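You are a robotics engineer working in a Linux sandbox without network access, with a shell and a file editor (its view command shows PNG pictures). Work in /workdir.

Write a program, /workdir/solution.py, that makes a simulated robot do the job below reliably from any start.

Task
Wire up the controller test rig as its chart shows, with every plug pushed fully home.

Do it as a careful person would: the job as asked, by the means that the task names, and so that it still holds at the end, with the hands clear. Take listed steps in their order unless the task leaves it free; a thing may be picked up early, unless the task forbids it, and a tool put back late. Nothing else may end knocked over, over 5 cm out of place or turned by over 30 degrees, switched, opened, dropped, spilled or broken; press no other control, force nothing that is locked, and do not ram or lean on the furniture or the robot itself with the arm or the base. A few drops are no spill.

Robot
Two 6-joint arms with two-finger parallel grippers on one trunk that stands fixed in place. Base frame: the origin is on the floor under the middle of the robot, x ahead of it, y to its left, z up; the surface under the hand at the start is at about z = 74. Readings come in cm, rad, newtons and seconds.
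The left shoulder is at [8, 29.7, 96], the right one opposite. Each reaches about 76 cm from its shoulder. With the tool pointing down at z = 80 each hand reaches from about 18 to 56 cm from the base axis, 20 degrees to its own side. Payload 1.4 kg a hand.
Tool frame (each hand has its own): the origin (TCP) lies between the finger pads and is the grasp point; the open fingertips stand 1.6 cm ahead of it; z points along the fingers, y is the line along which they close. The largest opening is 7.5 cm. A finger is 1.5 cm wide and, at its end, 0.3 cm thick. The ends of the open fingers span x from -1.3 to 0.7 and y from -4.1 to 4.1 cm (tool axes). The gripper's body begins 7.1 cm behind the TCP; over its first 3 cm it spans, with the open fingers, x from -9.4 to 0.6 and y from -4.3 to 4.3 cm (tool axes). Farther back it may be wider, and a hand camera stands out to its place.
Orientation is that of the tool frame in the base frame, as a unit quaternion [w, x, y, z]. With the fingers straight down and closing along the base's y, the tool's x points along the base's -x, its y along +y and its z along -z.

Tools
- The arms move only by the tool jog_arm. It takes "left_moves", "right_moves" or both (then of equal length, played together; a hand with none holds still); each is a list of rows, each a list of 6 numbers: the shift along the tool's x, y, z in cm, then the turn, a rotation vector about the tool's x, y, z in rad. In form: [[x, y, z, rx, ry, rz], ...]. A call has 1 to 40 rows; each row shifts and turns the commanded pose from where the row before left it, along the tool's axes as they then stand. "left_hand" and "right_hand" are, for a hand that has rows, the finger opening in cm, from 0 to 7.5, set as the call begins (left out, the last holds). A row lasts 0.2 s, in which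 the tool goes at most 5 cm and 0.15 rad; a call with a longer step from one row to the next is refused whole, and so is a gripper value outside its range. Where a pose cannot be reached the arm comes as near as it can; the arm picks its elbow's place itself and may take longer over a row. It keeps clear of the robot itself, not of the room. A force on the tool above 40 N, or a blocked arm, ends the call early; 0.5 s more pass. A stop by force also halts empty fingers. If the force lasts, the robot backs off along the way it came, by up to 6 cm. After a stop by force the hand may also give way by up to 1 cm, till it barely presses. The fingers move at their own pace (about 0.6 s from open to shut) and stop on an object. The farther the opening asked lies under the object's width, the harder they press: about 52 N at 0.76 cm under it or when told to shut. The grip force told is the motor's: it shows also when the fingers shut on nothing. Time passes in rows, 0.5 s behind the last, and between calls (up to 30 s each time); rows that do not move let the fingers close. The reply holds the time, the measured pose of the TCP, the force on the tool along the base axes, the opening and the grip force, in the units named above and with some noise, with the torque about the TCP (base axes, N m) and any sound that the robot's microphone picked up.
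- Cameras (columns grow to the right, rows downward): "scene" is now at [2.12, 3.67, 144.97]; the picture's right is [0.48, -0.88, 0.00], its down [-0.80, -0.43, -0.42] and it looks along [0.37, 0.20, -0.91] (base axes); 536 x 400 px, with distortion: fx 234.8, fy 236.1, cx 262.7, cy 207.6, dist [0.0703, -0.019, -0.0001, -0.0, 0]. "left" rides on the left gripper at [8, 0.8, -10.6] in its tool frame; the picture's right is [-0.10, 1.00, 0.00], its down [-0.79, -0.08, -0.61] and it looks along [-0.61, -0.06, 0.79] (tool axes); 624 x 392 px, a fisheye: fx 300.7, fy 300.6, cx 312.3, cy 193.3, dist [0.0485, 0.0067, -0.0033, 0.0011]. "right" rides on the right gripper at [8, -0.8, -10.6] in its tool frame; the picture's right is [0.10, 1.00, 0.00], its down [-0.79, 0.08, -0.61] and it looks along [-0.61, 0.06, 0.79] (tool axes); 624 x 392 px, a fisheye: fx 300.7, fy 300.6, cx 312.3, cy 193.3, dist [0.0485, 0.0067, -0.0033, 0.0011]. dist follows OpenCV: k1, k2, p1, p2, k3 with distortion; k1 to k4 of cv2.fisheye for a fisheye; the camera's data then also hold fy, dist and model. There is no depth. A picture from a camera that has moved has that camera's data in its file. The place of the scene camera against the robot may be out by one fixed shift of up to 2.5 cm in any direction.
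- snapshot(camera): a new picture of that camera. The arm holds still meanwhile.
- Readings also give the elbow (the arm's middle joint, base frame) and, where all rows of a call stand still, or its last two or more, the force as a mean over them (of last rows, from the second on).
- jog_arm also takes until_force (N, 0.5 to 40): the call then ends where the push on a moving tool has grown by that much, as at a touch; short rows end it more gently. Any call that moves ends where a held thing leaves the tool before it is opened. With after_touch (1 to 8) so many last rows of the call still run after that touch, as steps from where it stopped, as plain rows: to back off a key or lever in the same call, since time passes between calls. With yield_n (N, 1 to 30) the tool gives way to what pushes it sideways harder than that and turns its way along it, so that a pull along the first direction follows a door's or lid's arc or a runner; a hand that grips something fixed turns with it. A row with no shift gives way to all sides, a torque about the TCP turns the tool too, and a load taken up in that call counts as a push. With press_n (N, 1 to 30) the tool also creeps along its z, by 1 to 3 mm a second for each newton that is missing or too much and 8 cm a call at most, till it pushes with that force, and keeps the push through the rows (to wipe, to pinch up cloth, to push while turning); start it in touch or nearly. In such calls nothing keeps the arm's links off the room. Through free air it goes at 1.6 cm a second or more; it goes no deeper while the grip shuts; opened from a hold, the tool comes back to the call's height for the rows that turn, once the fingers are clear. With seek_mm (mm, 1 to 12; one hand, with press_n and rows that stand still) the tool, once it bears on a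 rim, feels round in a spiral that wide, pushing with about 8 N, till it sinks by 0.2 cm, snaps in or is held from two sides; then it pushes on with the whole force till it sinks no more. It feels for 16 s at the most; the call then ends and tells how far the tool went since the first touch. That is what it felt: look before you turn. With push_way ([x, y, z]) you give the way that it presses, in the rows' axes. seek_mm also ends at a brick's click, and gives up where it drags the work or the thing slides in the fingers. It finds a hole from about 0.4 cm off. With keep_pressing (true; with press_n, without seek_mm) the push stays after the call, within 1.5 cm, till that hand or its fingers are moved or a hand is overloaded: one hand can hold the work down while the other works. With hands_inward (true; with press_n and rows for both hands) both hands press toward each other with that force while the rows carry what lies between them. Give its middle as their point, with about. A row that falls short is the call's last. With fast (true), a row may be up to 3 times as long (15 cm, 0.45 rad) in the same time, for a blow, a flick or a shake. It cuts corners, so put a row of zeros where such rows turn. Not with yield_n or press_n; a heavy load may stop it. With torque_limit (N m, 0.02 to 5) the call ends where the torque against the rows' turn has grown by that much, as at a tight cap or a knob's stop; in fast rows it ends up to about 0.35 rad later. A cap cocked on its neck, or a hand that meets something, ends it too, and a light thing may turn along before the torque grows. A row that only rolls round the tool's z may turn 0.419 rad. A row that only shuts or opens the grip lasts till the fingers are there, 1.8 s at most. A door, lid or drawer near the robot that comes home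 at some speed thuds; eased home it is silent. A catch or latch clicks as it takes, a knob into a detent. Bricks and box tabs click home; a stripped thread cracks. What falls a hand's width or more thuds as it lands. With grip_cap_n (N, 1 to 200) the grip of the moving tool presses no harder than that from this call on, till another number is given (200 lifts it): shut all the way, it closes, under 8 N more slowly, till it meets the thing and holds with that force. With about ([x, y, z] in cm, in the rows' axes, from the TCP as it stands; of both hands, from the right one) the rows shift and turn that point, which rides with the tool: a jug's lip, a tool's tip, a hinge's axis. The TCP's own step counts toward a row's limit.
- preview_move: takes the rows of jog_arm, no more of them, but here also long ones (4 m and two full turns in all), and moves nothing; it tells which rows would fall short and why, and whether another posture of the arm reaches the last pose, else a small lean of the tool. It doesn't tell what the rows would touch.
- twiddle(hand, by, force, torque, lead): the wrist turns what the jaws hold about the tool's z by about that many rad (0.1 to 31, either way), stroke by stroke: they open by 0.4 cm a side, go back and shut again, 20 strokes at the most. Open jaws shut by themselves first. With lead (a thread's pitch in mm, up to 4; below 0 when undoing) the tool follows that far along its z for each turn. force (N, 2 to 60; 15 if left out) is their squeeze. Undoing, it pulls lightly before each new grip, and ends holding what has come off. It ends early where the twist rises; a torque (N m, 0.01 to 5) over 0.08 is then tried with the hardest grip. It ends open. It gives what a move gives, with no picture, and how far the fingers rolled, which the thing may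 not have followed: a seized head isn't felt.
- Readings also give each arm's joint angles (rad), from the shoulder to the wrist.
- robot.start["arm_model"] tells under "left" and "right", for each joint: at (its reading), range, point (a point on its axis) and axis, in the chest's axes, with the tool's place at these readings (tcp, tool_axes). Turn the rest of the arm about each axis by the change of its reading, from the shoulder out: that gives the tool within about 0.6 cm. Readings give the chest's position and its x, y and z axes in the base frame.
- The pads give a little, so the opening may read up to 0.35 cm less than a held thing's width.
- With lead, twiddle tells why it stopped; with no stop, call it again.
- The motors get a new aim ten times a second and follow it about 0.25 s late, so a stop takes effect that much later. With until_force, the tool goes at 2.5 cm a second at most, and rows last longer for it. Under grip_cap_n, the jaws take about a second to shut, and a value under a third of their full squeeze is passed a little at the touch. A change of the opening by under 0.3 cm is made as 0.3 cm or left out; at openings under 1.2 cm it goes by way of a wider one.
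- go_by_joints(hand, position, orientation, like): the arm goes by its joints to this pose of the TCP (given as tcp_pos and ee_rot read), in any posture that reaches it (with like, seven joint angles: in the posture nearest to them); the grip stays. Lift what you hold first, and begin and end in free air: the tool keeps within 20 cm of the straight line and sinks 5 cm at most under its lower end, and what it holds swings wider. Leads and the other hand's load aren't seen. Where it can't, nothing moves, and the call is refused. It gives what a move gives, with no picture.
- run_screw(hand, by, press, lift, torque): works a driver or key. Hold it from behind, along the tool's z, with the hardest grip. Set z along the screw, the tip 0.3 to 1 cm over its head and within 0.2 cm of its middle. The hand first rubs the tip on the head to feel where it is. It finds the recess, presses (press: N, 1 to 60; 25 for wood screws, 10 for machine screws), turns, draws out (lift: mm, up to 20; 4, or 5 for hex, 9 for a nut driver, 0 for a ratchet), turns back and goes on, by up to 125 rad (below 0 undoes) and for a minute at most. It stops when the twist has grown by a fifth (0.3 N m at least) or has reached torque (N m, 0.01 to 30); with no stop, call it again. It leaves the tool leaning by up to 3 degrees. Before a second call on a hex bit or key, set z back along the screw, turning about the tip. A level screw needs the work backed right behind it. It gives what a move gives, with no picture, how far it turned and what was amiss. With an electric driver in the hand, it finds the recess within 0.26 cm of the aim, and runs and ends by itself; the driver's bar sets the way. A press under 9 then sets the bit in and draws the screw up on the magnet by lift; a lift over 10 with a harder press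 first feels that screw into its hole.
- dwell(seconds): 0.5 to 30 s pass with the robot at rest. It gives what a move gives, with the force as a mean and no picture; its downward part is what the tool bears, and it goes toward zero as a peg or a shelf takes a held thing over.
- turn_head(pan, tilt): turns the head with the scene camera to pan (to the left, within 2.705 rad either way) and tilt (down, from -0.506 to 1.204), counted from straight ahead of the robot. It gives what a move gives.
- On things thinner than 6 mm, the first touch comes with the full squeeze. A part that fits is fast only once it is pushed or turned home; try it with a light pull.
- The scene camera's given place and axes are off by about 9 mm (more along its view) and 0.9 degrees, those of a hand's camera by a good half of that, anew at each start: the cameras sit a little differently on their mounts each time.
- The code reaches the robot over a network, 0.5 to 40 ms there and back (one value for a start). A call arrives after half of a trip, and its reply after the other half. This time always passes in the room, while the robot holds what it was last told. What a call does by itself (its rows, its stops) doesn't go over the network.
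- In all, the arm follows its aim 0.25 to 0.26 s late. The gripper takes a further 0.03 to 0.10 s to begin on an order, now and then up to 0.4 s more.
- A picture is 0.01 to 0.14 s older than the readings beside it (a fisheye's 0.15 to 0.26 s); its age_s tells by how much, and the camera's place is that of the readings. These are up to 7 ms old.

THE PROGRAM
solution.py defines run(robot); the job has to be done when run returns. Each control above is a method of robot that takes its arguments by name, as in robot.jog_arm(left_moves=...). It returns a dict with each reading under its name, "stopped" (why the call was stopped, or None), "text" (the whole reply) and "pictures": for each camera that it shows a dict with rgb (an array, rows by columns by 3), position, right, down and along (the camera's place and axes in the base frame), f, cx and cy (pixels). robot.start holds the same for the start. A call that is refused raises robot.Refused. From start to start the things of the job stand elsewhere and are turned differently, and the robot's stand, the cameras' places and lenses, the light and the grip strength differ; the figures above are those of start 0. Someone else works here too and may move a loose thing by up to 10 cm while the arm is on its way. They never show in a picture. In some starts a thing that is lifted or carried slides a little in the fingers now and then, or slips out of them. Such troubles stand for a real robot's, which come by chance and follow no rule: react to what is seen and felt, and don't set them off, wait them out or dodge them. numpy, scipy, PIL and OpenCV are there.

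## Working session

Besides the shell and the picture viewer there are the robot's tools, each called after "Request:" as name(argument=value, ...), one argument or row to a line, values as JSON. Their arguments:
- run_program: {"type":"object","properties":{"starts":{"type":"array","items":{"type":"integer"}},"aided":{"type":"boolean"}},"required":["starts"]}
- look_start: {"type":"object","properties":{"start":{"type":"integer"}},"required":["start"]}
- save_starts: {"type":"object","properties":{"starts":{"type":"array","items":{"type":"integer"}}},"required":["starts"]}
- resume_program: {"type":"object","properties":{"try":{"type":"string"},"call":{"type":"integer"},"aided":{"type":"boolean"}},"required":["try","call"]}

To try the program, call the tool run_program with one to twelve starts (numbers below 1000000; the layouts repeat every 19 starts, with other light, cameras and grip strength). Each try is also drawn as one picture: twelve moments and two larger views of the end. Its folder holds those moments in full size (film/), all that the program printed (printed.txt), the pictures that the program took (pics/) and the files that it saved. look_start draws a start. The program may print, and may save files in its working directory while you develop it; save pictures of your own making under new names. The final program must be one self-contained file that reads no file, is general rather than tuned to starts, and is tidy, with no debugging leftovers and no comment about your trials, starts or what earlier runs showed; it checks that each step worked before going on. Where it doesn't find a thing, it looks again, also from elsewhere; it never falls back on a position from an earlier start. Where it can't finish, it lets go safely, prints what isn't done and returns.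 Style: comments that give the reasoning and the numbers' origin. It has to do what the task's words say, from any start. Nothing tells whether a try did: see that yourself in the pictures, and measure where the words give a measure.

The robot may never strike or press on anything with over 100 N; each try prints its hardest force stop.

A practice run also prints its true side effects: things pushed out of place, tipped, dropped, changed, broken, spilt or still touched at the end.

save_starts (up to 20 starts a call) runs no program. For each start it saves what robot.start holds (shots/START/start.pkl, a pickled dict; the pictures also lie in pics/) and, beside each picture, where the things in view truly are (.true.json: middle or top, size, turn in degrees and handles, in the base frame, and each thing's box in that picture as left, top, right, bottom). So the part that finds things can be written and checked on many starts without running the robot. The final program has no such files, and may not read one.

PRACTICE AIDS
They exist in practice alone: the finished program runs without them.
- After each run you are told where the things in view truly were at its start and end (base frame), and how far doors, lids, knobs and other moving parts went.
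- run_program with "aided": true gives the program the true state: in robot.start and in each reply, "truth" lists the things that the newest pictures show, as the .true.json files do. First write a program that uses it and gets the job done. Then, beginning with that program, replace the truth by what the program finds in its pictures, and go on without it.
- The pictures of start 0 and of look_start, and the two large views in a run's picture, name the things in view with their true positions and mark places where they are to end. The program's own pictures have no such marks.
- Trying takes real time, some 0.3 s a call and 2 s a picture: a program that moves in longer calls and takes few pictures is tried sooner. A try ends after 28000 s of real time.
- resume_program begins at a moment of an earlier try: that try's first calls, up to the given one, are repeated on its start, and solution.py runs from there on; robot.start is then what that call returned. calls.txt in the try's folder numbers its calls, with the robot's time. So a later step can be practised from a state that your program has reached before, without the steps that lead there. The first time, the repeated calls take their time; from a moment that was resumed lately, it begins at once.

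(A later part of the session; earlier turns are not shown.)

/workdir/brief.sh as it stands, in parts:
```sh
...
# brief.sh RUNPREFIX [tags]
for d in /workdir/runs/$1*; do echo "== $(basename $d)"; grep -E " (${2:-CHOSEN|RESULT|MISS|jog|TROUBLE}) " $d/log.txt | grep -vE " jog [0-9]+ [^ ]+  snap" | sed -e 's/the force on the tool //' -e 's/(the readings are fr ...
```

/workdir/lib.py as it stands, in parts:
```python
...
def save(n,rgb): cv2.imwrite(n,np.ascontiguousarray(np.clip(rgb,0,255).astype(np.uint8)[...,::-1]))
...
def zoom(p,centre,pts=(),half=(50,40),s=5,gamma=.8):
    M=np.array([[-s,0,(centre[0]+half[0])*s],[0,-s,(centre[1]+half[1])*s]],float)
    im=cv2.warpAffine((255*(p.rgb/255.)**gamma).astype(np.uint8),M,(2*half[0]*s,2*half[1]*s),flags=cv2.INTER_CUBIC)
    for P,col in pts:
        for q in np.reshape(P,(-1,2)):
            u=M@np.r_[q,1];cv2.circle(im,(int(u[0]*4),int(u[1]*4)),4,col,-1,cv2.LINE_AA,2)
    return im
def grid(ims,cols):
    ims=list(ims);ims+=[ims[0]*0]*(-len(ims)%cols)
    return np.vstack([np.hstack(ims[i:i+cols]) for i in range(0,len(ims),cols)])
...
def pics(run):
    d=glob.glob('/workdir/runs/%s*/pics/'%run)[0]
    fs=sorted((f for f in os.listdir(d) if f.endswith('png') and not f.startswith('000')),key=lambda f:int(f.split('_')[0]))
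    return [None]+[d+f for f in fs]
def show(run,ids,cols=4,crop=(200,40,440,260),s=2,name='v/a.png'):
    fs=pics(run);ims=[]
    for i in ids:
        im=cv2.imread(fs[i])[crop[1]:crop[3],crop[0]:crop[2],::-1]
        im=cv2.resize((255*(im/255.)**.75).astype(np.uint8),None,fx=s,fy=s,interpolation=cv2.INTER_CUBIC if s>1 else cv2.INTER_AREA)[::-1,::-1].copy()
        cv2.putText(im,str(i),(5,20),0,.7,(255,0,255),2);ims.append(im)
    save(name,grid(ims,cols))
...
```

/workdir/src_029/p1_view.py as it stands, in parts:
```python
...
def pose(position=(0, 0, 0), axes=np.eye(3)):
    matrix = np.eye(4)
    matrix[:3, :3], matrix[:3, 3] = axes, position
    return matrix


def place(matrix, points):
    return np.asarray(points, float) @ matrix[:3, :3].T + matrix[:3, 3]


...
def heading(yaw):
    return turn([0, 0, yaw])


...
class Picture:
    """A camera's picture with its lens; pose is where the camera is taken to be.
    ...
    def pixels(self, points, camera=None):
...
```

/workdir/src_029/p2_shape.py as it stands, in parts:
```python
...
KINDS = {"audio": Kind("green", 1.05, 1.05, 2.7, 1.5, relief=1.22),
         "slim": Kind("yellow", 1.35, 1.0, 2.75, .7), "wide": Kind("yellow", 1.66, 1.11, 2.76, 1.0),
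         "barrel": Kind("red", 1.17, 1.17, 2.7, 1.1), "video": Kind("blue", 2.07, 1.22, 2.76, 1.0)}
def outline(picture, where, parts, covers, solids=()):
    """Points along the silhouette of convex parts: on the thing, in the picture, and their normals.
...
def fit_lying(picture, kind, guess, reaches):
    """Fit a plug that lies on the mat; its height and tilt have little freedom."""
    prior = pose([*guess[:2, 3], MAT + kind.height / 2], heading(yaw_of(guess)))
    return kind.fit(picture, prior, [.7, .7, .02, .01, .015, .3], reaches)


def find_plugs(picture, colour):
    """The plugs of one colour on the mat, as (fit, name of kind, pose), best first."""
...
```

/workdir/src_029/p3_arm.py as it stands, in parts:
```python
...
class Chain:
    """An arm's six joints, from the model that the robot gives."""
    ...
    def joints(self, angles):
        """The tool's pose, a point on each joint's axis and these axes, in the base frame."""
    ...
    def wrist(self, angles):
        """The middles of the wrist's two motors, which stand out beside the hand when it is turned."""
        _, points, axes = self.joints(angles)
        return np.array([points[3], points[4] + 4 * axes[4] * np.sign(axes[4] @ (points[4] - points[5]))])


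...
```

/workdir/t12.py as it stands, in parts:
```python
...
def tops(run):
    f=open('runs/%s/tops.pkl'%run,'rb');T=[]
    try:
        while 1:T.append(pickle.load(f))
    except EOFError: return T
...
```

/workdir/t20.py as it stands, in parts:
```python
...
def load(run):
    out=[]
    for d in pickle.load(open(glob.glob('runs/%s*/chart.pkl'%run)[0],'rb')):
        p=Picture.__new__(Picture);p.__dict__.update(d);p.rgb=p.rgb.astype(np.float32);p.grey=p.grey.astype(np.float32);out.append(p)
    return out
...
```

Request:
run_program(
  starts=[57,58,59,60,61,62],
)

```text
start 57: the program ran to its end; ended at 811 s after 537 calls; force stops 0; side effects: none; picture: runs/030_start57/film.png
truly, at the start (base frame, cm): green lead middle [26.4, 31.9, 74.2]; green audio plug middle [35.7, 39.6, 74.5], turned -73.0 degrees; green audio plug middle [38.4, 30.9, 74.5], turned -73.0 degrees; yellow lead middle [25.4, 20.8, 74.3]; yellow slim data plug middle [35.7, 26.3, 74.5], turned -83.0 degrees; yellow wide data plug middle [36.6, 17.3, 74.5], turned -87.0 degrees; red lead middle [30.4, 18.5, 74.2]; red barrel plug middle [41.8, 21.7, 74.6], turned -97.0 degrees; red barrel plug middle [40.6, 12.6, 74.6], turned -96.0 degrees; blue lead middle [23.6, -4.8, 74.2]; blue video plug middle [34.5, -0.3, 74.6], turned -91.0 degrees; blue video plug middle [34.4, -9.5, 74.6], turned -91.0 degrees; door lever middle [8.9, 52.2, 102.1], turned to -0.0 degrees (shut 0.0, open 40.0); stick module carton middle [37.0, -28.6, 75.0], turned -90.0 degrees; battery carton middle [46.0, -28.6, 74.9], turned -90.0 degrees; spares box left side middle [29.0, -37.2, 74.1], turned to 0.0 degrees (shut 90.0, open 0.0)
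truly, at the end (base frame, cm): green lead middle [36.3, 30.9, 75.6]; green audio plug middle [47.0, 38.0, 77.2], turned -90.0 degrees; green audio plug middle [47.1, 23.7, 77.2], turned -90.0 degrees; yellow lead middle [38.2, 19.8, 76.3]; yellow slim data plug middle [46.7, 31.7, 77.2], turned -89.0 degrees; yellow wide data plug middle [46.8, 14.5, 77.2], turned -89.0 degrees; red lead middle [36.4, 4.9, 75.6]; red barrel plug middle [46.9, 9.9, 77.2], turned -89.0 degrees; red barrel plug middle [46.9, -2.1, 77.2], turned -90.0 degrees; blue lead middle [36.5, -2.7, 75.5]; blue video plug middle [46.8, 5.3, 77.2], turned -90.0 degrees; blue video plug middle [46.8, -10.5, 77.2], turned -90.0 degrees; stick module carton middle [37.0, -28.6, 75.0], turned -90.0 degrees; battery carton middle [46.0, -28.6, 74.9], turned -90.0 degrees; door lever middle [8.9, 52.2, 102.1], turned to -0.0 degrees (shut 0.0, open 40.0); spares box left back ear middle [37.3, -37.2, 74.1], turned to 0.0 degrees (shut 90.0, open 0.0)
truly, parts that move: door lever turns from 0 (shut) to 40 (open) degrees: -0 at the start, -0 to -0 on the way, -0 at the end; spares box left side turns from 90 (shut) to 0 (open) degrees: 0 at the start, 0 to 0 on the way, 0 at the end; spares box left back ear turns from 90 (shut) to 0 (open) degrees: 0 at the start, 0 to 0 on the way, 0 at the end; spares box left lid wing turns from 90 (shut) to 0 (open) degrees: 0 at the start, 0 to 0 on the way, 0 at the end
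green lead: the plug slipped out of the fingers
green lead: the plug slipped out of the fingers
green lead: the plug slipped out of the fingers
All plugs are home.

start 58: the program ran to its end; ended at 802 s after 538 calls; force stops 0; side effects: none; picture: runs/030_start58/film.png
truly, at the start (base frame, cm): green lead middle [25.5, 30.7, 74.2]; green audio plug middle [35.4, 37.0, 74.5], turned -79.0 degrees; green audio plug middle [37.5, 28.1, 74.5], turned -83.0 degrees; yellow lead middle [26.3, 27.6, 74.3]; yellow slim data plug middle [36.4, 32.9, 74.5], turned -85.0 degrees; yellow wide data plug middle [37.7, 23.8, 74.5], turned -87.0 degrees; red lead middle [26.4, 10.6, 74.2]; red barrel plug middle [34.0, 19.6, 74.6], turned -64.0 degrees; red barrel plug middle [38.1, 11.4, 74.6], turned -64.0 degrees; blue lead middle [24.4, -4.3, 74.2]; blue video plug middle [34.1, 2.4, 74.6], turned -79.0 degrees; blue video plug middle [35.9, -6.7, 74.6], turned -79.0 degrees; door lever middle [8.9, 57.2, 102.1], turned to -0.0 degrees (shut 0.0, open 40.0); stick module carton middle [37.0, -23.6, 75.0], turned -90.0 degrees; battery carton middle [46.0, -23.6, 74.9], turned -90.0 degrees; spares box left side middle [29.0, -32.2, 74.1], turned to 0.0 degrees (shut 90.0, open 0.0)
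truly, at the end (base frame, cm): green lead middle [36.4, 35.9, 75.6]; green audio plug middle [47.1, 43.0, 77.2], turned -90.0 degrees; green audio plug middle [47.1, 28.7, 77.2], turned -90.0 degrees; yellow lead middle [36.6, 28.1, 75.6]; yellow slim data plug middle [46.7, 36.7, 77.2], turned -89.0 degrees; yellow wide data plug middle [46.8, 19.5, 77.1], turned -89.0 degrees; red lead middle [36.2, 9.1, 75.6]; red barrel plug middle [46.9, 14.9, 77.2], turned -90.0 degrees; red barrel plug middle [46.9, 2.9, 77.2], turned -90.0 degrees; blue lead middle [36.4, 2.5, 75.7]; blue video plug middle [46.8, 10.3, 77.2], turned -90.0 degrees; blue video plug middle [46.7, -5.5, 77.2], turned -92.0 degrees; stick module carton middle [37.0, -23.6, 75.0], turned -90.0 degrees; battery carton middle [46.0, -23.6, 74.9], turned -90.0 degrees; spares box left back ear middle [37.3, -32.2, 74.1], turned to 0.0 degrees (shut 90.0, open 0.0); spares box left side middle [29.0, -32.2, 74.1], turned to 0.0 degrees (shut 90.0, open 0.0)
truly, parts that move: door lever turns from 0 (shut) to 40 (open) degrees: -0 at the start, -0 to -0 on the way, -0 at the end; spares box left side turns from 90 (shut) to 0 (open) degrees: 0 at the start, 0 to 0 on the way, 0 at the end; spares box left back ear turns from 90 (shut) to 0 (open) degrees: 0 at the start, 0 to 0 on the way, 0 at the end; spares box left front ear turns from 90 (shut) to 0 (open) degrees: -0 at the start, -0 to -0 on the way, -0 at the end; spares box left lid wing turns from 90 (shut) to 0 (open) degrees: 0 at the start, 0 to 0 on the way, 0 at the end
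red lead: the plug slipped out of the fingers
red lead: the plug slipped out of the fingers
green lead: the plug slipped out of the fingers
All plugs are home.

start 59: the program ran to its end; ended at 811 s after 548 calls; force stops 0; side effects: none; picture: runs/030_start59/film.png
truly, at the start (base frame, cm): green lead middle [28.4, 28.6, 74.4]; green audio plug middle [34.9, 39.0, 74.5], turned -52.0 degrees; green audio plug middle [40.0, 31.1, 74.6], turned -55.0 degrees; yellow lead middle [30.7, 27.3, 74.2]; yellow slim data plug middle [42.3, 25.2, 74.5], turned -125.0 degrees; yellow wide data plug middle [37.1, 17.5, 74.5], turned -119.0 degrees; red lead middle [31.5, 10.3, 74.2]; red barrel plug middle [43.3, 11.1, 74.6], turned -109.0 degrees; red barrel plug middle [40.2, 2.4, 74.6], turned -109.0 degrees; blue lead middle [29.2, -9.2, 74.2]; blue video plug middle [39.6, -3.6, 74.6], turned -85.0 degrees; blue video plug middle [40.4, -12.8, 74.6], turned -85.0 degrees; spares box left side middle [29.0, -37.2, 74.1], turned to 0.0 degrees (shut 90.0, open 0.0); spares box left back ear middle [37.3, -37.2, 74.1], turned to 0.0 degrees (shut 90.0, open 0.0); spares box middle [29.0, -48.0, 74.1], turned -90.0 degrees; spares box left front ear middle [20.5, -37.2, 74.1], turned to -0.0 degrees (shut 90.0, open 0.0)
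truly, at the end (base frame, cm): green lead middle [36.4, 30.8, 75.6]; green audio plug middle [47.1, 38.0, 77.2], turned -90.0 degrees; green audio plug middle [47.1, 23.7, 77.2], turned -89.0 degrees; yellow lead middle [36.7, 23.1, 75.5]; yellow slim data plug middle [46.7, 31.7, 77.2], turned -90.0 degrees; yellow wide data plug middle [46.8, 14.5, 77.1], turned -89.0 degrees; red lead middle [36.2, 4.0, 75.6]; red barrel plug middle [46.9, 9.9, 77.2], turned -90.0 degrees; red barrel plug middle [46.9, -2.1, 77.2], turned -91.0 degrees; blue lead middle [36.5, -2.5, 75.6]; blue video plug middle [46.8, 5.3, 77.2], turned -89.0 degrees; blue video plug middle [46.8, -10.5, 77.2], turned -90.0 degrees; stick module carton middle [37.0, -28.6, 75.0], turned -90.0 degrees; battery carton middle [46.0, -28.6, 74.9], turned -90.0 degrees; spares box left back ear middle [37.3, -37.2, 74.1], turned to 0.0 degrees (shut 90.0, open 0.0); spares box left side middle [29.0, -37.2, 74.1], turned to 0.0 degrees (shut 90.0, open 0.0)
truly, parts that move: spares box left side turns from 90 (shut) to 0 (open) degrees: 0 at the start, 0 to 0 on the way, 0 at the end; spares box left back ear turns from 90 (shut) to 0 (open) degrees: 0 at the start, 0 to 0 on the way, 0 at the end; spares box left front ear turns from 90 (shut) to 0 (open) degrees: -0 at the start, -0 to -0 on the way, -0 at the end; spares box left lid wing turns from 90 (shut) to 0 (open) degrees: 0 at the start, 0 to 0 on the way, 0 at the end
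blue lead: the plug slipped out of the fingers
blue lead: the plug slipped out of the fingers
red lead: the plug slipped out of the fingers
All plugs are home.

start 60: the program ran to its end; ended at 758 s after 500 calls; force stops 0; side effects: none; picture: runs/030_start60/film.png
truly, at the start (base frame, cm): green lead middle [30.4, 39.5, 74.2]; green audio plug middle [41.0, 45.1, 74.5], turned -85.0 degrees; green audio plug middle [41.9, 36.0, 74.5], turned -85.0 degrees; yellow lead middle [26.2, 18.5, 74.2]; yellow slim data plug middle [35.3, 25.8, 74.5], turned -75.0 degrees; yellow wide data plug middle [37.9, 17.0, 74.5], turned -75.0 degrees; red lead middle [31.0, 4.9, 74.2]; red barrel plug middle [41.7, 9.2, 74.6], turned -88.0 degrees; red barrel plug middle [42.0, 0.0, 74.6], turned -88.0 degrees; blue lead middle [28.3, -11.1, 74.2]; blue video plug middle [35.0, -1.4, 74.6], turned -58.0 degrees; blue video plug middle [39.9, -9.2, 74.6], turned -58.0 degrees; spares box left side middle [29.0, -37.2, 74.1], turned to 0.0 degrees (shut 90.0, open 0.0); spares box left back ear middle [37.3, -37.2, 74.1], turned to 0.0 degrees (shut 90.0, open 0.0); stick module carton middle [37.0, -28.6, 75.0], turned -90.0 degrees; spares box left front ear middle [20.5, -37.2, 74.1], turned to -0.0 degrees (shut 90.0, open 0.0)
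truly, at the end (base frame, cm): green lead middle [36.4, 30.8, 75.7]; green audio plug middle [47.1, 38.0, 77.2], turned -90.0 degrees; green audio plug middle [47.1, 23.7, 77.2], turned -90.0 degrees; yellow lead middle [36.7, 23.1, 75.5]; yellow slim data plug middle [46.7, 31.7, 77.2], turned -90.0 degrees; yellow wide data plug middle [46.8, 14.5, 77.2], turned -90.0 degrees; red lead middle [36.3, 4.6, 75.6]; red barrel plug middle [46.9, 9.9, 77.2], turned -89.0 degrees; red barrel plug middle [46.9, -2.1, 77.2], turned -90.0 degrees; blue lead middle [36.5, -2.7, 75.7]; blue video plug middle [46.8, 5.3, 77.2], turned -90.0 degrees; blue video plug middle [46.8, -10.5, 77.2], turned -90.0 degrees; stick module carton middle [37.0, -28.6, 75.0], turned -90.0 degrees; battery carton middle [46.0, -28.6, 74.9], turned -90.0 degrees; door lever middle [8.9, 52.2, 102.1], turned to -0.0 degrees (shut 0.0, open 40.0); spares box left back ear middle [37.3, -37.2, 74.1], turned to 0.0 degrees (shut 90.0, open 0.0)
truly, parts that move: spares box left side turns from 90 (shut) to 0 (open) degrees: 0 at the start, 0 to 0 on the way, 0 at the end; spares box left back ear turns from 90 (shut) to 0 (open) degrees: 0 at the start, 0 to 0 on the way, 0 at the end; spares box left front ear turns from 90 (shut) to 0 (open) degrees: -0 at the start, -0 to -0 on the way, -0 at the end; door lever turns from 0 (shut) to 40 (open) degrees: -0 at the start, -0 to -0 on the way, -0 at the end; spares box left lid wing turns from 90 (shut) to 0 (open) degrees: 0 at the start, 0 to 0 on the way, 0 at the end
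blue lead: the plug slipped out of the fingers
yellow lead: the plug slipped out of the fingers
blue lead: the plug slipped out of the fingers
All plugs are home.

start 61: the program ran to its end; ended at 2064 s after 1324 calls; force stops 5, the hardest at 40 N; side effects: none; picture: runs/030_start61/film.png
truly, at the start (base frame, cm): green lead middle [31.5, 30.4, 74.2]; green audio plug middle [37.9, 40.6, 74.5], turned -54.0 degrees; green audio plug middle [43.2, 33.1, 74.5], turned -55.0 degrees; yellow lead middle [37.2, 18.3, 74.2]; yellow slim data plug middle [46.4, 25.5, 74.5], turned -76.0 degrees; yellow wide data plug middle [48.8, 16.6, 74.5], turned -75.0 degrees; red lead middle [31.1, 13.6, 74.4]; red barrel plug middle [39.7, 20.8, 74.6], turned -75.0 degrees; red barrel plug middle [43.3, 12.6, 74.6], turned -75.0 degrees; blue lead middle [34.8, -2.6, 74.2]; blue video plug middle [43.3, 5.5, 74.6], turned -69.0 degrees; blue video plug middle [46.6, -3.1, 74.6], turned -69.0 degrees; door lever middle [13.9, 62.2, 102.1], turned to -0.0 degrees (shut 0.0, open 40.0); stick module carton middle [42.0, -18.6, 75.0], turned -90.0 degrees; spares box left front ear middle [25.5, -27.2, 74.1], turned to -0.0 degrees (shut 90.0, open 0.0); spares box left side middle [34.0, -27.2, 74.1], turned to 0.0 degrees (shut 90.0, open 0.0)
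truly, at the end (base frame, cm): green lead middle [41.4, 40.9, 75.6]; green audio plug middle [52.1, 48.0, 77.2], turned -90.0 degrees; green audio plug middle [52.1, 33.7, 77.2], turned -90.0 degrees; yellow lead middle [37.5, 18.6, 74.2]; yellow slim data plug middle [46.7, 25.9, 74.5], turned -72.0 degrees; yellow wide data plug middle [49.1, 17.6, 74.5], turned -74.0 degrees; red lead middle [36.1, 15.5, 74.3]; red barrel plug middle [46.9, 20.3, 74.6], turned -90.0 degrees; red barrel plug middle [46.9, 8.8, 74.6], turned -104.0 degrees; blue lead middle [39.3, 9.6, 75.0]; blue video plug middle [51.8, 15.3, 77.2], turned -90.0 degrees; blue video plug middle [46.8, -1.3, 74.6], turned -117.0 degrees; stick module carton middle [42.0, -18.6, 75.0], turned -90.0 degrees; battery carton middle [51.0, -18.6, 74.9], turned -90.0 degrees; spares box left side middle [34.0, -27.2, 74.1], turned to 0.0 degrees (shut 90.0, open 0.0); spares box left back ear middle [42.3, -27.2, 74.1], turned to 0.0 degrees (shut 90.0, open 0.0)
truly, parts that move: door lever turns from 0 (shut) to 40 (open) degrees: -0 at the start, -0 to -0 on the way, -0 at the end; spares box left front ear turns from 90 (shut) to 0 (open) degrees: -0 at the start, -0 to -0 on the way, -0 at the end; spares box left side turns from 90 (shut) to 0 (open) degrees: 0 at the start, 0 to 0 on the way, 0 at the end; spares box left back ear turns from 90 (shut) to 0 (open) degrees: 0 at the start, 0 to 0 on the way, 0 at the end; spares box left lid wing turns from 90 (shut) to 0 (open) degrees: 0 at the start, 0 to 0 on the way, 0 at the end
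red lead: the plug slipped out of the fingers
yellow lead: the plug is no longer where it was seen
yellow lead: the plug is no longer where it was seen
blue lead: the plug slipped out of the fingers
yellow lead: the plug is no longer where it was seen
yellow lead: the plug is no longer where it was seen
yellow lead: the fingers did not shut on the plug alone
blue lead: the right arm did not get where it was sent
yellow lead: the fingers did not shut on the plug alone
Not done: no plug is home in DATA, PAD 2, POWER, 12 V, IN

start 62: the program ran to its end; ended at 897 s after 596 calls; force stops 0; side effects: none; picture: runs/030_start62/film.png
truly, at the start (base frame, cm): green lead middle [25.0, 31.9, 74.2]; green audio plug middle [36.9, 33.9, 74.5], turned -104.0 degrees; green audio plug middle [34.4, 23.8, 74.5], turned -107.0 degrees; yellow lead middle [26.7, 20.9, 74.3]; yellow slim data plug middle [35.7, 29.3, 74.5], turned -66.0 degrees; yellow wide data plug middle [38.2, 19.7, 74.5], turned -74.0 degrees; red lead middle [30.7, 9.1, 74.2]; red barrel plug middle [40.7, 15.4, 74.6], turned -80.0 degrees; red barrel plug middle [42.2, 6.4, 74.6], turned -80.0 degrees; blue lead middle [30.3, -2.0, 74.2]; blue video plug middle [41.9, 0.3, 74.6], turned -102.0 degrees; blue video plug middle [40.0, -8.7, 74.6], turned -102.0 degrees; spares box left side middle [29.0, -37.2, 74.1], turned to 0.0 degrees (shut 90.0, open 0.0); spares box left back ear middle [37.3, -37.2, 74.1], turned to 0.0 degrees (shut 90.0, open 0.0); stick module carton middle [37.0, -28.6, 75.0], turned -90.0 degrees; spares box left front ear middle [20.5, -37.2, 74.1], turned to -0.0 degrees (shut 90.0, open 0.0)
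truly, at the end (base frame, cm): green lead middle [36.4, 30.8, 75.6]; green audio plug middle [47.1, 38.0, 77.2], turned -90.0 degrees; green audio plug middle [47.1, 23.7, 77.2], turned -90.0 degrees; yellow lead middle [36.6, 23.1, 75.7]; yellow slim data plug middle [46.7, 31.7, 77.2], turned -90.0 degrees; yellow wide data plug middle [46.8, 14.5, 77.2], turned -90.0 degrees; red lead middle [36.2, 3.7, 75.6]; red barrel plug middle [46.9, 9.9, 77.2], turned -90.0 degrees; red barrel plug middle [46.9, -2.1, 77.2], turned -90.0 degrees; blue lead middle [36.5, -2.7, 75.5]; blue video plug middle [46.8, 5.2, 77.2], turned -89.0 degrees; blue video plug middle [46.8, -10.5, 77.2], turned -90.0 degrees; stick module carton middle [37.0, -28.6, 75.0], turned -90.0 degrees; battery carton middle [46.0, -28.6, 74.9], turned -90.0 degrees; door lever middle [8.9, 52.2, 102.1], turned to -0.0 degrees (shut 0.0, open 40.0); spares box left back ear middle [37.3, -37.2, 74.1], turned to 0.0 degrees (shut 90.0, open 0.0)
truly, parts that move: spares box left side turns from 90 (shut) to 0 (open) degrees: 0 at the start, 0 to 0 on the way, 0 at the end; spares box left back ear turns from 90 (shut) to 0 (open) degrees: 0 at the start, 0 to 0 on the way, 0 at the end; spares box left front ear turns from 90 (shut) to 0 (open) degrees: -0 at the start, -0 to -0 on the way, -0 at the end; door lever turns from 0 (shut) to 40 (open) degrees: -0 at the start, -0 to -0 on the way, -0 at the end; spares box left lid wing turns from 90 (shut) to 0 (open) degrees: 0 at the start, 0 to 0 on the way, 0 at the end
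red lead: the plug slipped out of the fingers
red lead: the plug slipped out of the fingers
red lead: the plug slipped out of the fingers
All plugs are home.
```

```bash
cd /workdir; grep -E " (CHOSEN|MISS|jog|TROUBLE|INJECT|mount|SURVEY|RESULT) " runs/030_start61/log.txt | grep -v snap$ | sed -e 's/the force on the tool //' -e 's/(the readings are from after the stop)//' -e 's/; the commanded pose is now the measured one//' | cut -c1-200 | head -70
```

```text
13 l #3 mount 0.9861111111111112 [ 0.45 -2.45 -9.75  0.18  0.03 -0.15] [-53.8  -24.62 -76.5 ] [156.04 145.03 133.01]
25 r #6 mount 0.9793103448275862 [-9.76  4.82  7.47 -0.16  0.04  0.24] [-51.68 -23.93 -77.27] [158.58 149.09 139.89]
52 l #12 jog 9 3.0 stopped in row 7 (left hand): the arm was blocked (forearm on something outside) None [1.  0.5 1.3] [ 0.01 -0.02  0.  ] [-16.65  27.99  16.35] [-0.57  0.6   1.23  1.34  1.59 -0.54]
52 l #12 MISS [0. 0. 0. 0. 0. 0.] [-0.74  1.29  0.09  0.2   0.52  0.33] [-16.65  27.99  16.35] [-0.57  0.6   1.23  1.34  1.59 -0.54]
57 l #16 SURVEY 3 [16, 16, 21, 21, 18, 15, 17, 17] audio(-14.3,16.5,+35) audio(-8.9,9.0,+35) video(-5.3,-27.2,+20) video(-8.6,-18.6,+20) barrel(-8.6,-11.6,+14) barrel(-12.1,-3.4,+14) slim(-2.9,-7.8,+1
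57 l #16 CHOSEN barrel POWER cost 20.4 room 2.17 False shed 0.0 40 1.9 0 False 
124 l #33 jog 13 None  snap [-12.8  -1.6  -7.6] [0.02 0.35 0.05] [-2.41 -4.62  1.34] [ 0.26  0.58  2.04 -0.19  1.74  0.22]
126 l #34 RESULT POWER snap 22 [0.05 0.01 0.03] [-1.6 -0.1  1. ]
158 l #42 SURVEY 3 [17, 15, 19, 20, 18, 14, 15, 16] audio(-14.3,16.5,+35) audio(-8.9,9.0,+35) video(-8.5,-18.6,+20) barrel(-7.7,-12.5,-0) video(-5.3,-27.2,+20) slim(-2.9,-7.8,+12)
158 l #42 CHOSEN audio HEADSET cost 18.0 room 3.00 False shed 0.0 40 1.9 0 False 
227 l #60 jog 13 None  snap [-20.6  -3.3  -1. ] [ 0.08  0.1  -0.06] [-2.37 23.39  1.28] [-0.44  0.68  1.83  0.02  1.3  -0.36]
229 l #61 RESULT HEADSET snap 22 [ 0.03 -0.11  0.07] [-5.1 -1.5  1.7]
254 l #65 jog 10 3.0 stopped in row 8 (left hand): the arm was blocked (forearm on something outside) None [ 2.7 -1.   1.8] [-0.04  0.06 -0.01] [-17.12  28.35  16.35] [-0.58  0.6   1.24  1.34  1.59 -0
254 l #65 MISS [0. 0. 0. 0. 0. 0.] [-2.03  0.76 -0.19  0.22  0.44 -0.49] [-17.12  28.35  16.35] [-0.58  0.6   1.24  1.34  1.59 -0.59]
254 l #67 SURVEY 2 [16, 16, 19, 20, 18, 14] audio(-7.1,7.2,-30) video(-5.3,-27.2,+20) barrel(-7.7,-12.5,-1) video(-8.5,-18.5,+21) slim(-2.9,-7.8,+12) wide(-5.5,1.7,+20)
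254 l #67 CHOSEN audio AUDIO cost 18.2 room 3.00 False shed 0.0 40 1.9 0 False 
321 l #85 jog 13 None  snap [-19.7  -1.3   0.7] [ 0.01  0.08 -0.01] [-2.36  9.2   1.38] [-0.1   0.56  2.08 -0.2   1.5  -0.07]
323 l #86 RESULT AUDIO snap 19 [-0.06 -0.03  0.06] [-7.2  0.4  3.9]
348 l #90 jog 9 3.0 stopped in row 7 (left hand): the arm was blocked (forearm on something outside) None [-1.3 -2.6 -0.7] [-0.02  0.04 -0.02] [-17.48  28.28  16.38] [-0.58  0.59  1.25  1.34  1.59 -0.
348 l #90 MISS [0. 0. 0. 0. 0. 0.] [-4.79 -4.34  1.96 -0.02  0.86 -1.17] [-17.48  28.28  16.38] [-0.58  0.59  1.25  1.34  1.59 -0.6 ]
353 l #94 SURVEY 3 [17, 14, 17, 19, 17, 13, 17, 15] barrel(-7.7,-12.5,-1) video(-5.2,-27.1,+20) video(-8.6,-18.6,+20) slim(-2.9,-7.8,+13)
353 l #94 CHOSEN barrel 12 V cost 18.1 room 2.07 False shed 0.0 40 2.2 0 False 
381 l #100 INJECT drop [ -7.67 -12.53  -0.11]
383 l #100 TROUBLE the plug slipped out of the fingers
407 l #104 jog 9 3.0 stopped in row 7 (left hand): passed its limit at 40 N  None [1.7 1.9 0. ] [ 0.   -0.01  0.01] [-17.27  27.85  16.33] [-0.58  0.57  1.28  1.31  1.58 -0.55]
407 l #104 MISS [0. 0. 0. 0. 0. 0.] [-6.3  -4.5   3.14 -0.34  0.75 -1.4 ] [-17.27  27.85  16.33] [-0.58  0.57  1.28  1.31  1.58 -0.55]
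412 l #108 SURVEY 3 [14, 13, 18, 19, 17, 13, 13, 15] barrel(-6.9,-14.2,-14) video(-5.2,-27.2,+20) video(-8.5,-18.5,+21) slim(-2.9,-7.8,+13)
414 r #108 CHOSEN video IN cost 18.6 room 3.00 False shed 0.0 40 1.9 0 False 
479 r #126 jog 13 None  snap [-17.1  -2.4  -1.3] [ 0.08  0.22 -0.03] [ -2.21 -24.92   1.19] [0.69 0.85 1.54 0.12 2.05 0.53]
481 r #127 RESULT IN snap 19 [0.05 0.03 0.01] [-5.5 -1.9  0. ]
509 l #135 SURVEY 3 [14, 14, 17, 16, 16, 13, 17, 13] video(-8.5,-18.6,+13) barrel(-6.9,-14.2,-15) slim(-2.9,-7.8,+12)
509 l #135 CHOSEN slim DATA cost 20.3 room 0.52 False shed 0.0 40 1.9 0 False 
529 l #139 TROUBLE the plug is no longer where it was seen
551 l #143 jog 9 3.0 stopped in row 7 (left hand): the arm was blocked (forearm on something outside) None [-2.1 -1.8 -0.5] [ 0.01  0.03 -0.05] [-16.94  27.91  16.45] [-0.58  0.58  1.25  1.33  1.57 -0
551 l #143 MISS [0. 0. 0. 0. 0. 0.] [-3.8  -0.32 -0.31 -0.28  0.06 -0.88] [-16.94  27.91  16.45] [-0.58  0.58  1.25  1.33  1.57 -0.55]
556 l #147 SURVEY 3 [14, 13, 16, 17, 16, 12, 15, 13] barrel(-6.9,-14.2,-14) video(-8.5,-18.6,+13) slim(-2.9,-7.8,+12)
556 l #147 CHOSEN video VIDEO cost 21.1 room 3.00 False shed 0.0 22 1.9 0 False [ -8.   -19.76   7.74]
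620 l #165 SURVEY 3 [14, 14, 17, 17, 16, 12, 15, 13] barrel(-6.8,-14.2,-15) video(-7.8,-19.4,+10) slim(-2.9,-7.8,+12)
620 l #165 CHOSEN barrel 12 V cost 21.9 room 3.00 False shed 0.0 22 1.9 0 False [ -5.   -14.56 -21.45]
680 l #182 SURVEY 3 [14, 14, 16, 17, 16, 12, 15, 13] video(-7.8,-19.5,+9) barrel(-6.0,-14.4,-21) slim(-2.9,-7.8,+12)
680 l #182 CHOSEN barrel 12 V cost 16.9 room 3.00 False shed 0.0 40 2.2 0 False 
745 l #200 jog 13 None  snap [-13.7  -0.2  -3.9] [-0.05  0.23 -0.04] [ -2.71 -16.59   1.21] [ 0.54  0.7   1.84 -0.09  1.92  0.44]
747 l #201 RESULT 12 V snap 19 [ 0.   -0.    0.04] [-3.2 -0.8 -0.1]
771 l #205 jog 9 3.0 stopped in row 7 (left hand): the arm was blocked (forearm on something outside) None [1.5 0.1 0.2] [-0.06  0.05 -0.01] [-17.14  28.29  16.42] [-0.58  0.6   1.23  1.35  1.58 -0.59
771 l #205 MISS [0. 0. 0. 0. 0. 0.] [-4.35  0.47  0.15 -0.22  0.59 -0.72] [-17.14  28.29  16.42] [-0.58  0.6   1.23  1.35  1.58 -0.59]
777 l #209 SURVEY 3 [14, 13, 16, 16, 15, 12, 15, 12] video(-7.8,-19.5,+9) slim(-2.9,-7.8,+12)
777 l #209 CHOSEN slim DATA cost 23.9 room 0.52 False shed 0.0 40 1.9 0 False 
803 l #214 TROUBLE the plug is no longer where it was seen
826 l #218 jog 9 3.0 stopped in row 7 (left hand): the arm was blocked (forearm on something outside) None [ 1.5 -0.7  0.9] [-0.02  0.02 -0.05] [-17.37  28.25  16.29] [-0.58  0.58  1.26  1.33  1.57 -0
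826 l #218 MISS [0. 0. 0. 0. 0. 0.] [-4.55 -4.52  1.88 -0.56  0.52 -1.25] [-17.37  28.25  16.29] [-0.58  0.58  1.26  1.33  1.57 -0.6 ]
826 l #220 SURVEY 2 [13, 13, 16, 16, 16, 12] video(-7.8,-19.5,+9) slim(-3.0,-7.7,+12) wide(-5.4,1.7,+19)
826 l #220 CHOSEN video VIDEO cost 24.2 room 1.33 False shed 0.0 22 1.9 0 False [ -8.   -19.89   6.2 ]
886 l #235 jog 9 3.0 stopped in row 7 (left hand): the arm was blocked (forearm on something outside) None [-2.1 -3.3  1. ] [-0.01  0.03 -0.04] [-17.63  28.1   16.54] [-0.59  0.58  1.26  1.35  1.57 -0
886 l #235 MISS [0. 0. 0. 0. 0. 0.] [-5.73 -3.98  1.24 -0.52  0.15 -1.59] [-17.63  28.1   16.54] [-0.59  0.58  1.26  1.35  1.57 -0.6 ]
891 l #239 SURVEY 3 [13, 13, 16, 16, 16, 12, 14, 12] video(-7.8,-19.6,+8) slim(-3.0,-7.7,+12)
891 l #239 CHOSEN video VIDEO cost 26.5 room 1.70 False shed 0.0 40 1.9 0 False 
921 l #246 INJECT drop [ -8.01 -19.7    1.46]
924 l #246 TROUBLE the plug slipped out of the fingers
934 r #246 MISS [-15.53  -2.09  22.07   3.41   2.5    2.2 ] [-14.98   2.27  16.84   3.86   2.43   2.58] [-17.95 -20.57  17.23] [0.83 0.81 0.82 1.45 1.66 0.78]
948 l #250 jog 9 3.0 stopped in row 6 (left hand): passed its limit at 40 N  None [1.5 0.  0.4] [-0.01 -0.02 -0.03] [-17.07  27.89  16.44] [-0.58  0.58  1.26  1.33  1.58 -0.55]
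948 l #250 MISS [0. 0. 0. 0. 0. 0.] [-4.8  -4.2   4.52 -0.47  0.76 -1.06] [-17.07  27.89  16.44] [-0.58  0.58  1.26  1.33  1.58 -0.55]
953 l #254 SURVEY 3 [14, 12, 16, 13, 15, 12, 15, 13] video(-7.0,-18.0,+17) slim(-3.0,-7.7,+12)
953 l #254 CHOSEN barrel 12 V cost 30.8 room 3.00 False shed 0.0 40 1.9 0 False [ -5.   -14.16   0.72]
988 l #264 jog 5 None  pop [2.  0.6 2.5] [ 0.03 -0.07  0.01] [ -7.61 -15.43  -0.97] [0.55 0.73 1.78 0.25 1.8  0.43]
1028 l #276 SURVEY 3 [15, 14, 16, 17, 16, 12, 17, 13] video(-7.0,-18.0,+17) barrel(-4.7,-14.4,-6) slim(-3.0,-7.7,+11)
1028 l #276 CHOSEN barrel 12 V cost 26.5 room 2.10 False shed 0.0 22 1.9 0 False [ -5.   -14.56 -10.77]
1086 l #292 SURVEY 3 [14, 14, 16, 17, 16, 12, 14, 13] barrel(-4.8,-14.5,-11) video(-7.0,-18.1,+16) slim(-3.0,-7.7,+11)
1086 l #292 CHOSEN barrel POWER cost 27.6 room 3.00 False shed 0.0 32 1.9 0 False [ -5.    -4.6  -13.45]
1113 l #300 jog 6 None  pop [-0.6  0.   0.5] [ 0.02 -0.11 -0.02] [-4.89 -4.39  0.23] [0.26 0.62 1.91 0.15 1.68 0.22]
1146 l #308 jog 10 3.0 stopped in row 7 (left hand): the arm was blocked (forearm on something outside) None [-2.2 -1.4 -0.9] [ 0.04 -0.04 -0.01] [-16.78  28.04  16.31] [-0.57  0.59  1.25  1.32  1.59 
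```

```bash
cd /workdir; python - <<'E'
from lib import *
show('030_start61',[9,10,11,12,13,14],3,(0,0,624,392),1)
s=pickle.load(open('shots/4/start.pkl','rb'))
c=Chain(s,'left');q=np.array([-0.57,0.6,1.23,1.34,1.59,-0.54]);t,p,a=c.joints(q)
o=np.array([52.6,24.5,77.2])
print(t[:3,3]-o);print(p-o);print(a);print(c.wrist(q)-o)
E
```

```text
[-16.27  27.99  16.23]
[[-46.6    5.51  14.69]
 [-44.91   6.58  18.78]
 [-32.36  14.62  40.57]
 [-11.12  28.22  40.09]
 [ -7.97  30.25  32.58]
 [-11.42  28.12  29.17]]
[[ 0.    0.   -1.  ]
 [-0.54  0.84  0.  ]
 [-0.54  0.84 -0.  ]
 [-0.54  0.84  0.  ]
 [ 0.84  0.54 -0.03]
 [ 0.03 -0.    1.  ]]
[[-11.12  28.22  40.09]
 [ -4.6   32.4   32.47]]
```

View /workdir/v/a.png

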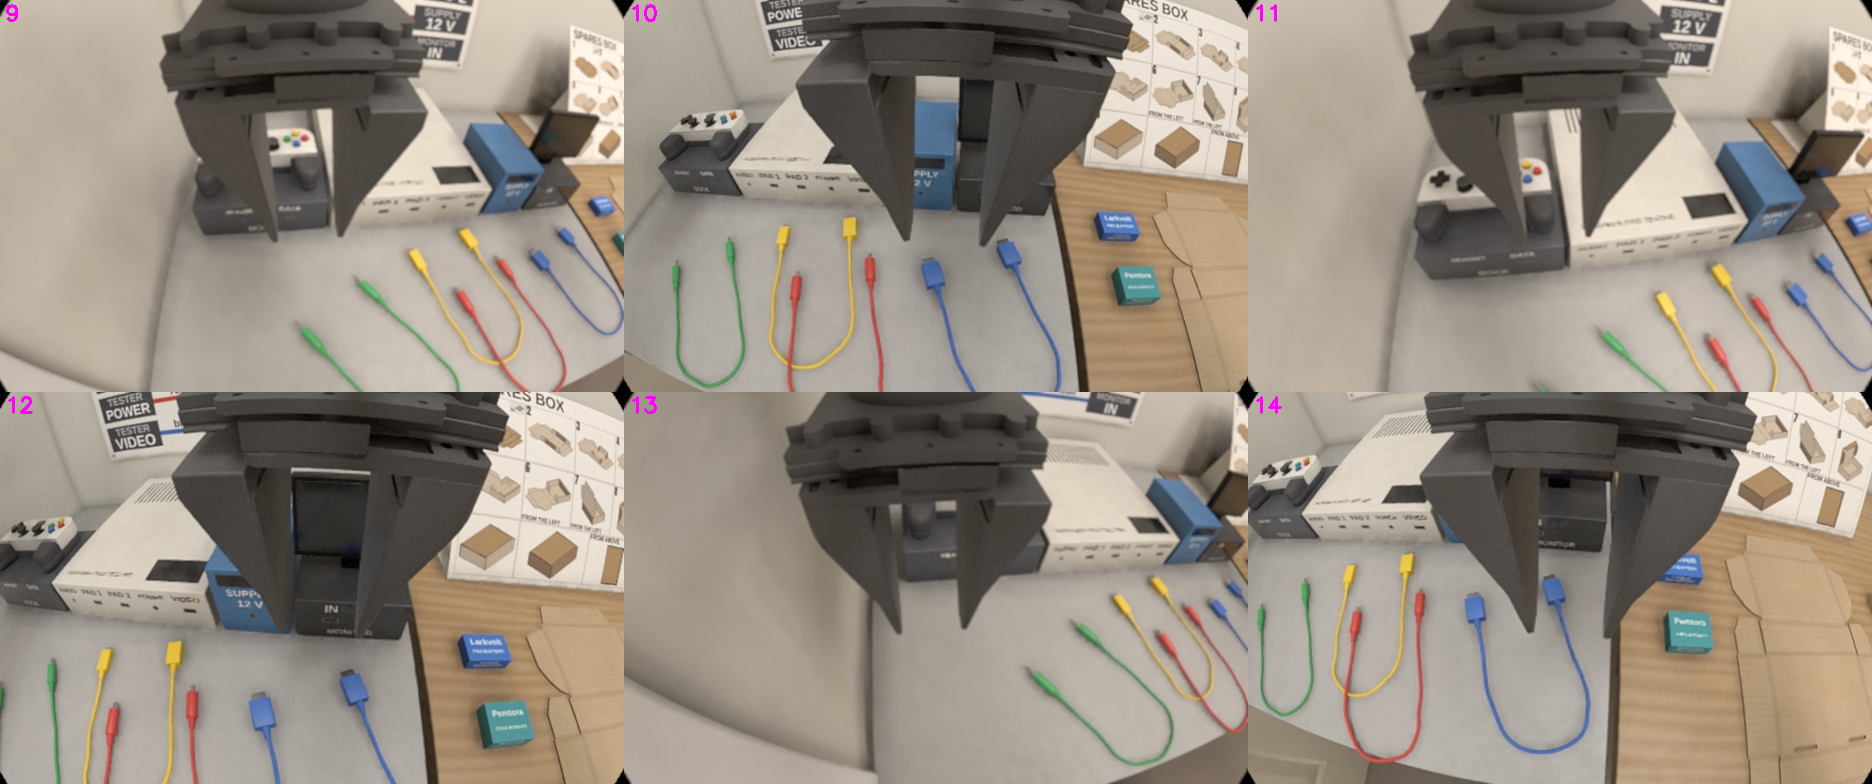

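View /workdir/runs/030_start61/film.png

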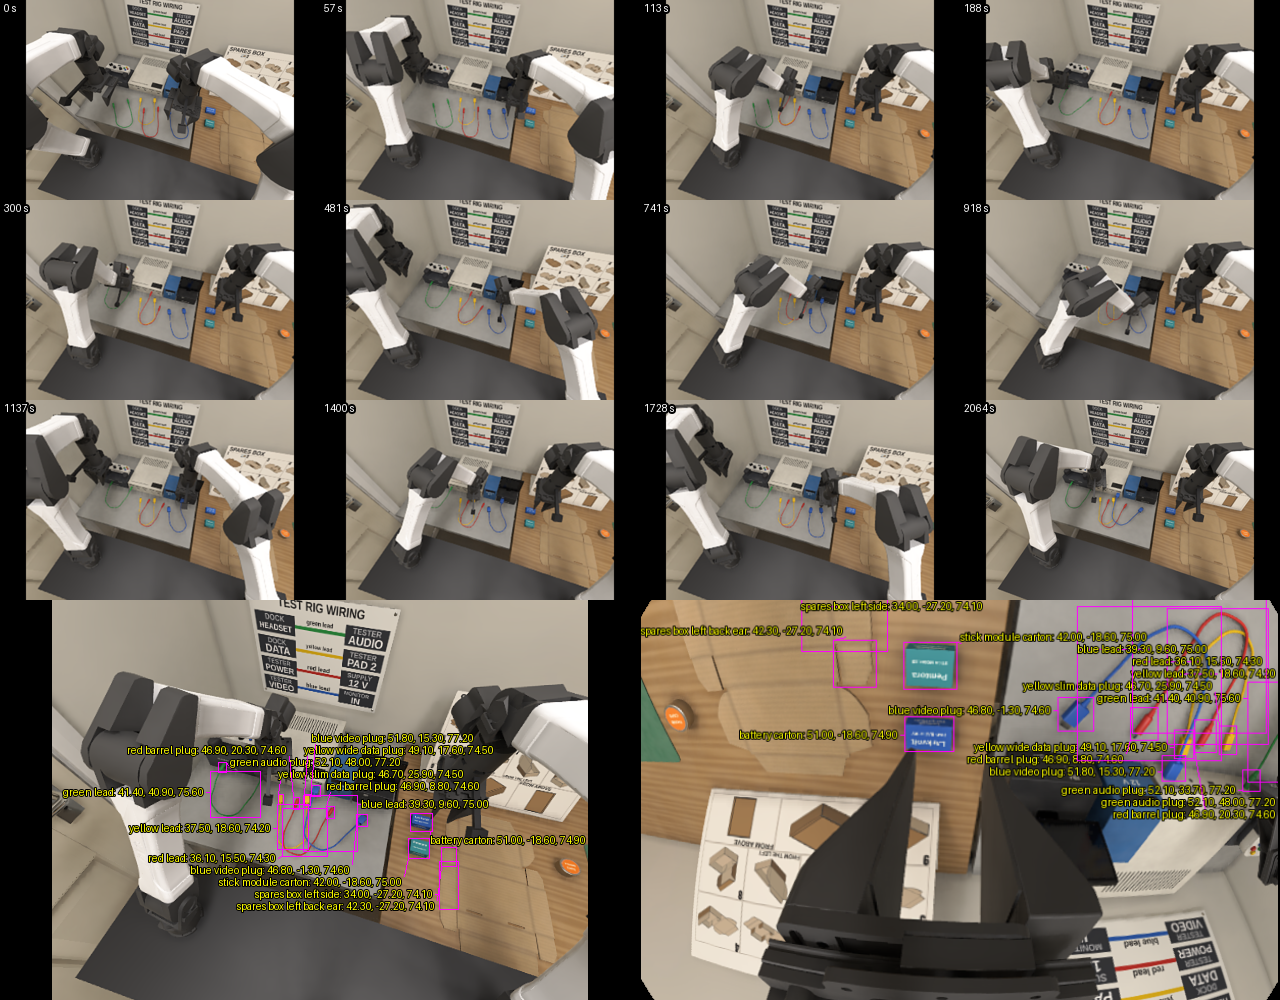

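```bash
cd /workdir; cat > t22.py <<'E'
from t12 import *
def survey_pics(run,i):
    t=tops(run)[i];fs=pics(run);n=len(t['pics']);ps=[]
    for k in range(n):
        f=fs[t['n']-n+1+k];d=json.load(open(f[:-4]+'.json'));d['rgb']=cv2.imread(f)[...,::-1]
        p=Picture(d,t['mats'][0 if 'left' in f else 1]);p.pose,p.tool,p.marks=t['pics'][k];ps.append(p)
    return ps,t
if __name__=='__main__':
    ps,t=survey_pics('030_start61',0);ims=[]
    for p in ps[:4]:
        print('pic',p.pose[:3,3],[(round(s,2),n,w[:2,3].round(1)) for s,n,w in find_plugs(p,'yellow')])
        for g in (pose([-2.9,-7.8,0],heading(.22)),pose([-5.4,1.7,0],heading(.3))):
            for name in ('slim','wide'):
                w,s=fit_lying(p,KINDS[name],g,(5,3,2,1.5));print('   ',name,round(s,2),w[:3,3])
                pts=outline(p,w,KINDS[name].parts,KINDS[name].covers)[1]
                ims.append(zoom(p,p.pixels(place(w,[-1.5,0,0])).astype(int),[(pts[::2],(255,0,255))],(24,24),7,1))
    save('v/a.png',grid(ims,4))
E
python t22.py
```

```text
pic [-25.1   16.52  30.84] [(np.float64(1.0), 'slim', array([-2.9, -7.8])), (np.float64(0.65), 'slim', array([-5.3,  1. ]))]
    slim 1.0 [-2.91 -7.81 -2.7 ]
    wide 0.57 [-2.94 -7.95 -2.65]
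    slim 0.65 [-5.28  1.05 -2.7 ]
    wide 0.53 [-5.45  1.58 -2.65]
pic [-26.05 -21.29  26.76] [(np.float64(0.86), 'slim', array([-5.4,  1.3])), (np.float64(0.85), 'wide', array([-3.1, -7.6]))]
    slim 0.62 [-2.94 -7.65 -2.7 ]
    wide 0.85 [-3.06 -7.55 -2.65]
    slim 0.84 [-5.37  1.36 -2.7 ]
    wide 0.47 [-5.6   1.48 -2.65]
pic [-17.76  14.85  31.14] [(np.float64(0.98), 'slim', array([-2.9, -7.8])), (np.float64(0.87), 'slim', array([-5.3,  1.1]))]
    slim 0.98 [-2.93 -7.81 -2.7 ]
    wide 0.61 [-2.95 -7.92 -2.65]
    slim 0.91 [-5.29  1.17 -2.7 ]
    wide 0.61 [-5.4   1.54 -2.65]
pic [-20.07 -24.42  24.47] [(np.float64(0.91), 'slim', array([-5.3,  1.4])), (np.float64(0.66), 'wide', array([-3.1, -7.5]))]
    slim 0.64 [-2.97 -7.53 -2.7 ]
    wide 0.63 [-3.06 -7.55 -2.65]
    slim 0.91 [-5.35  1.37 -2.7 ]
    wide 0.51 [-5.48  1.55 -2.65]
```

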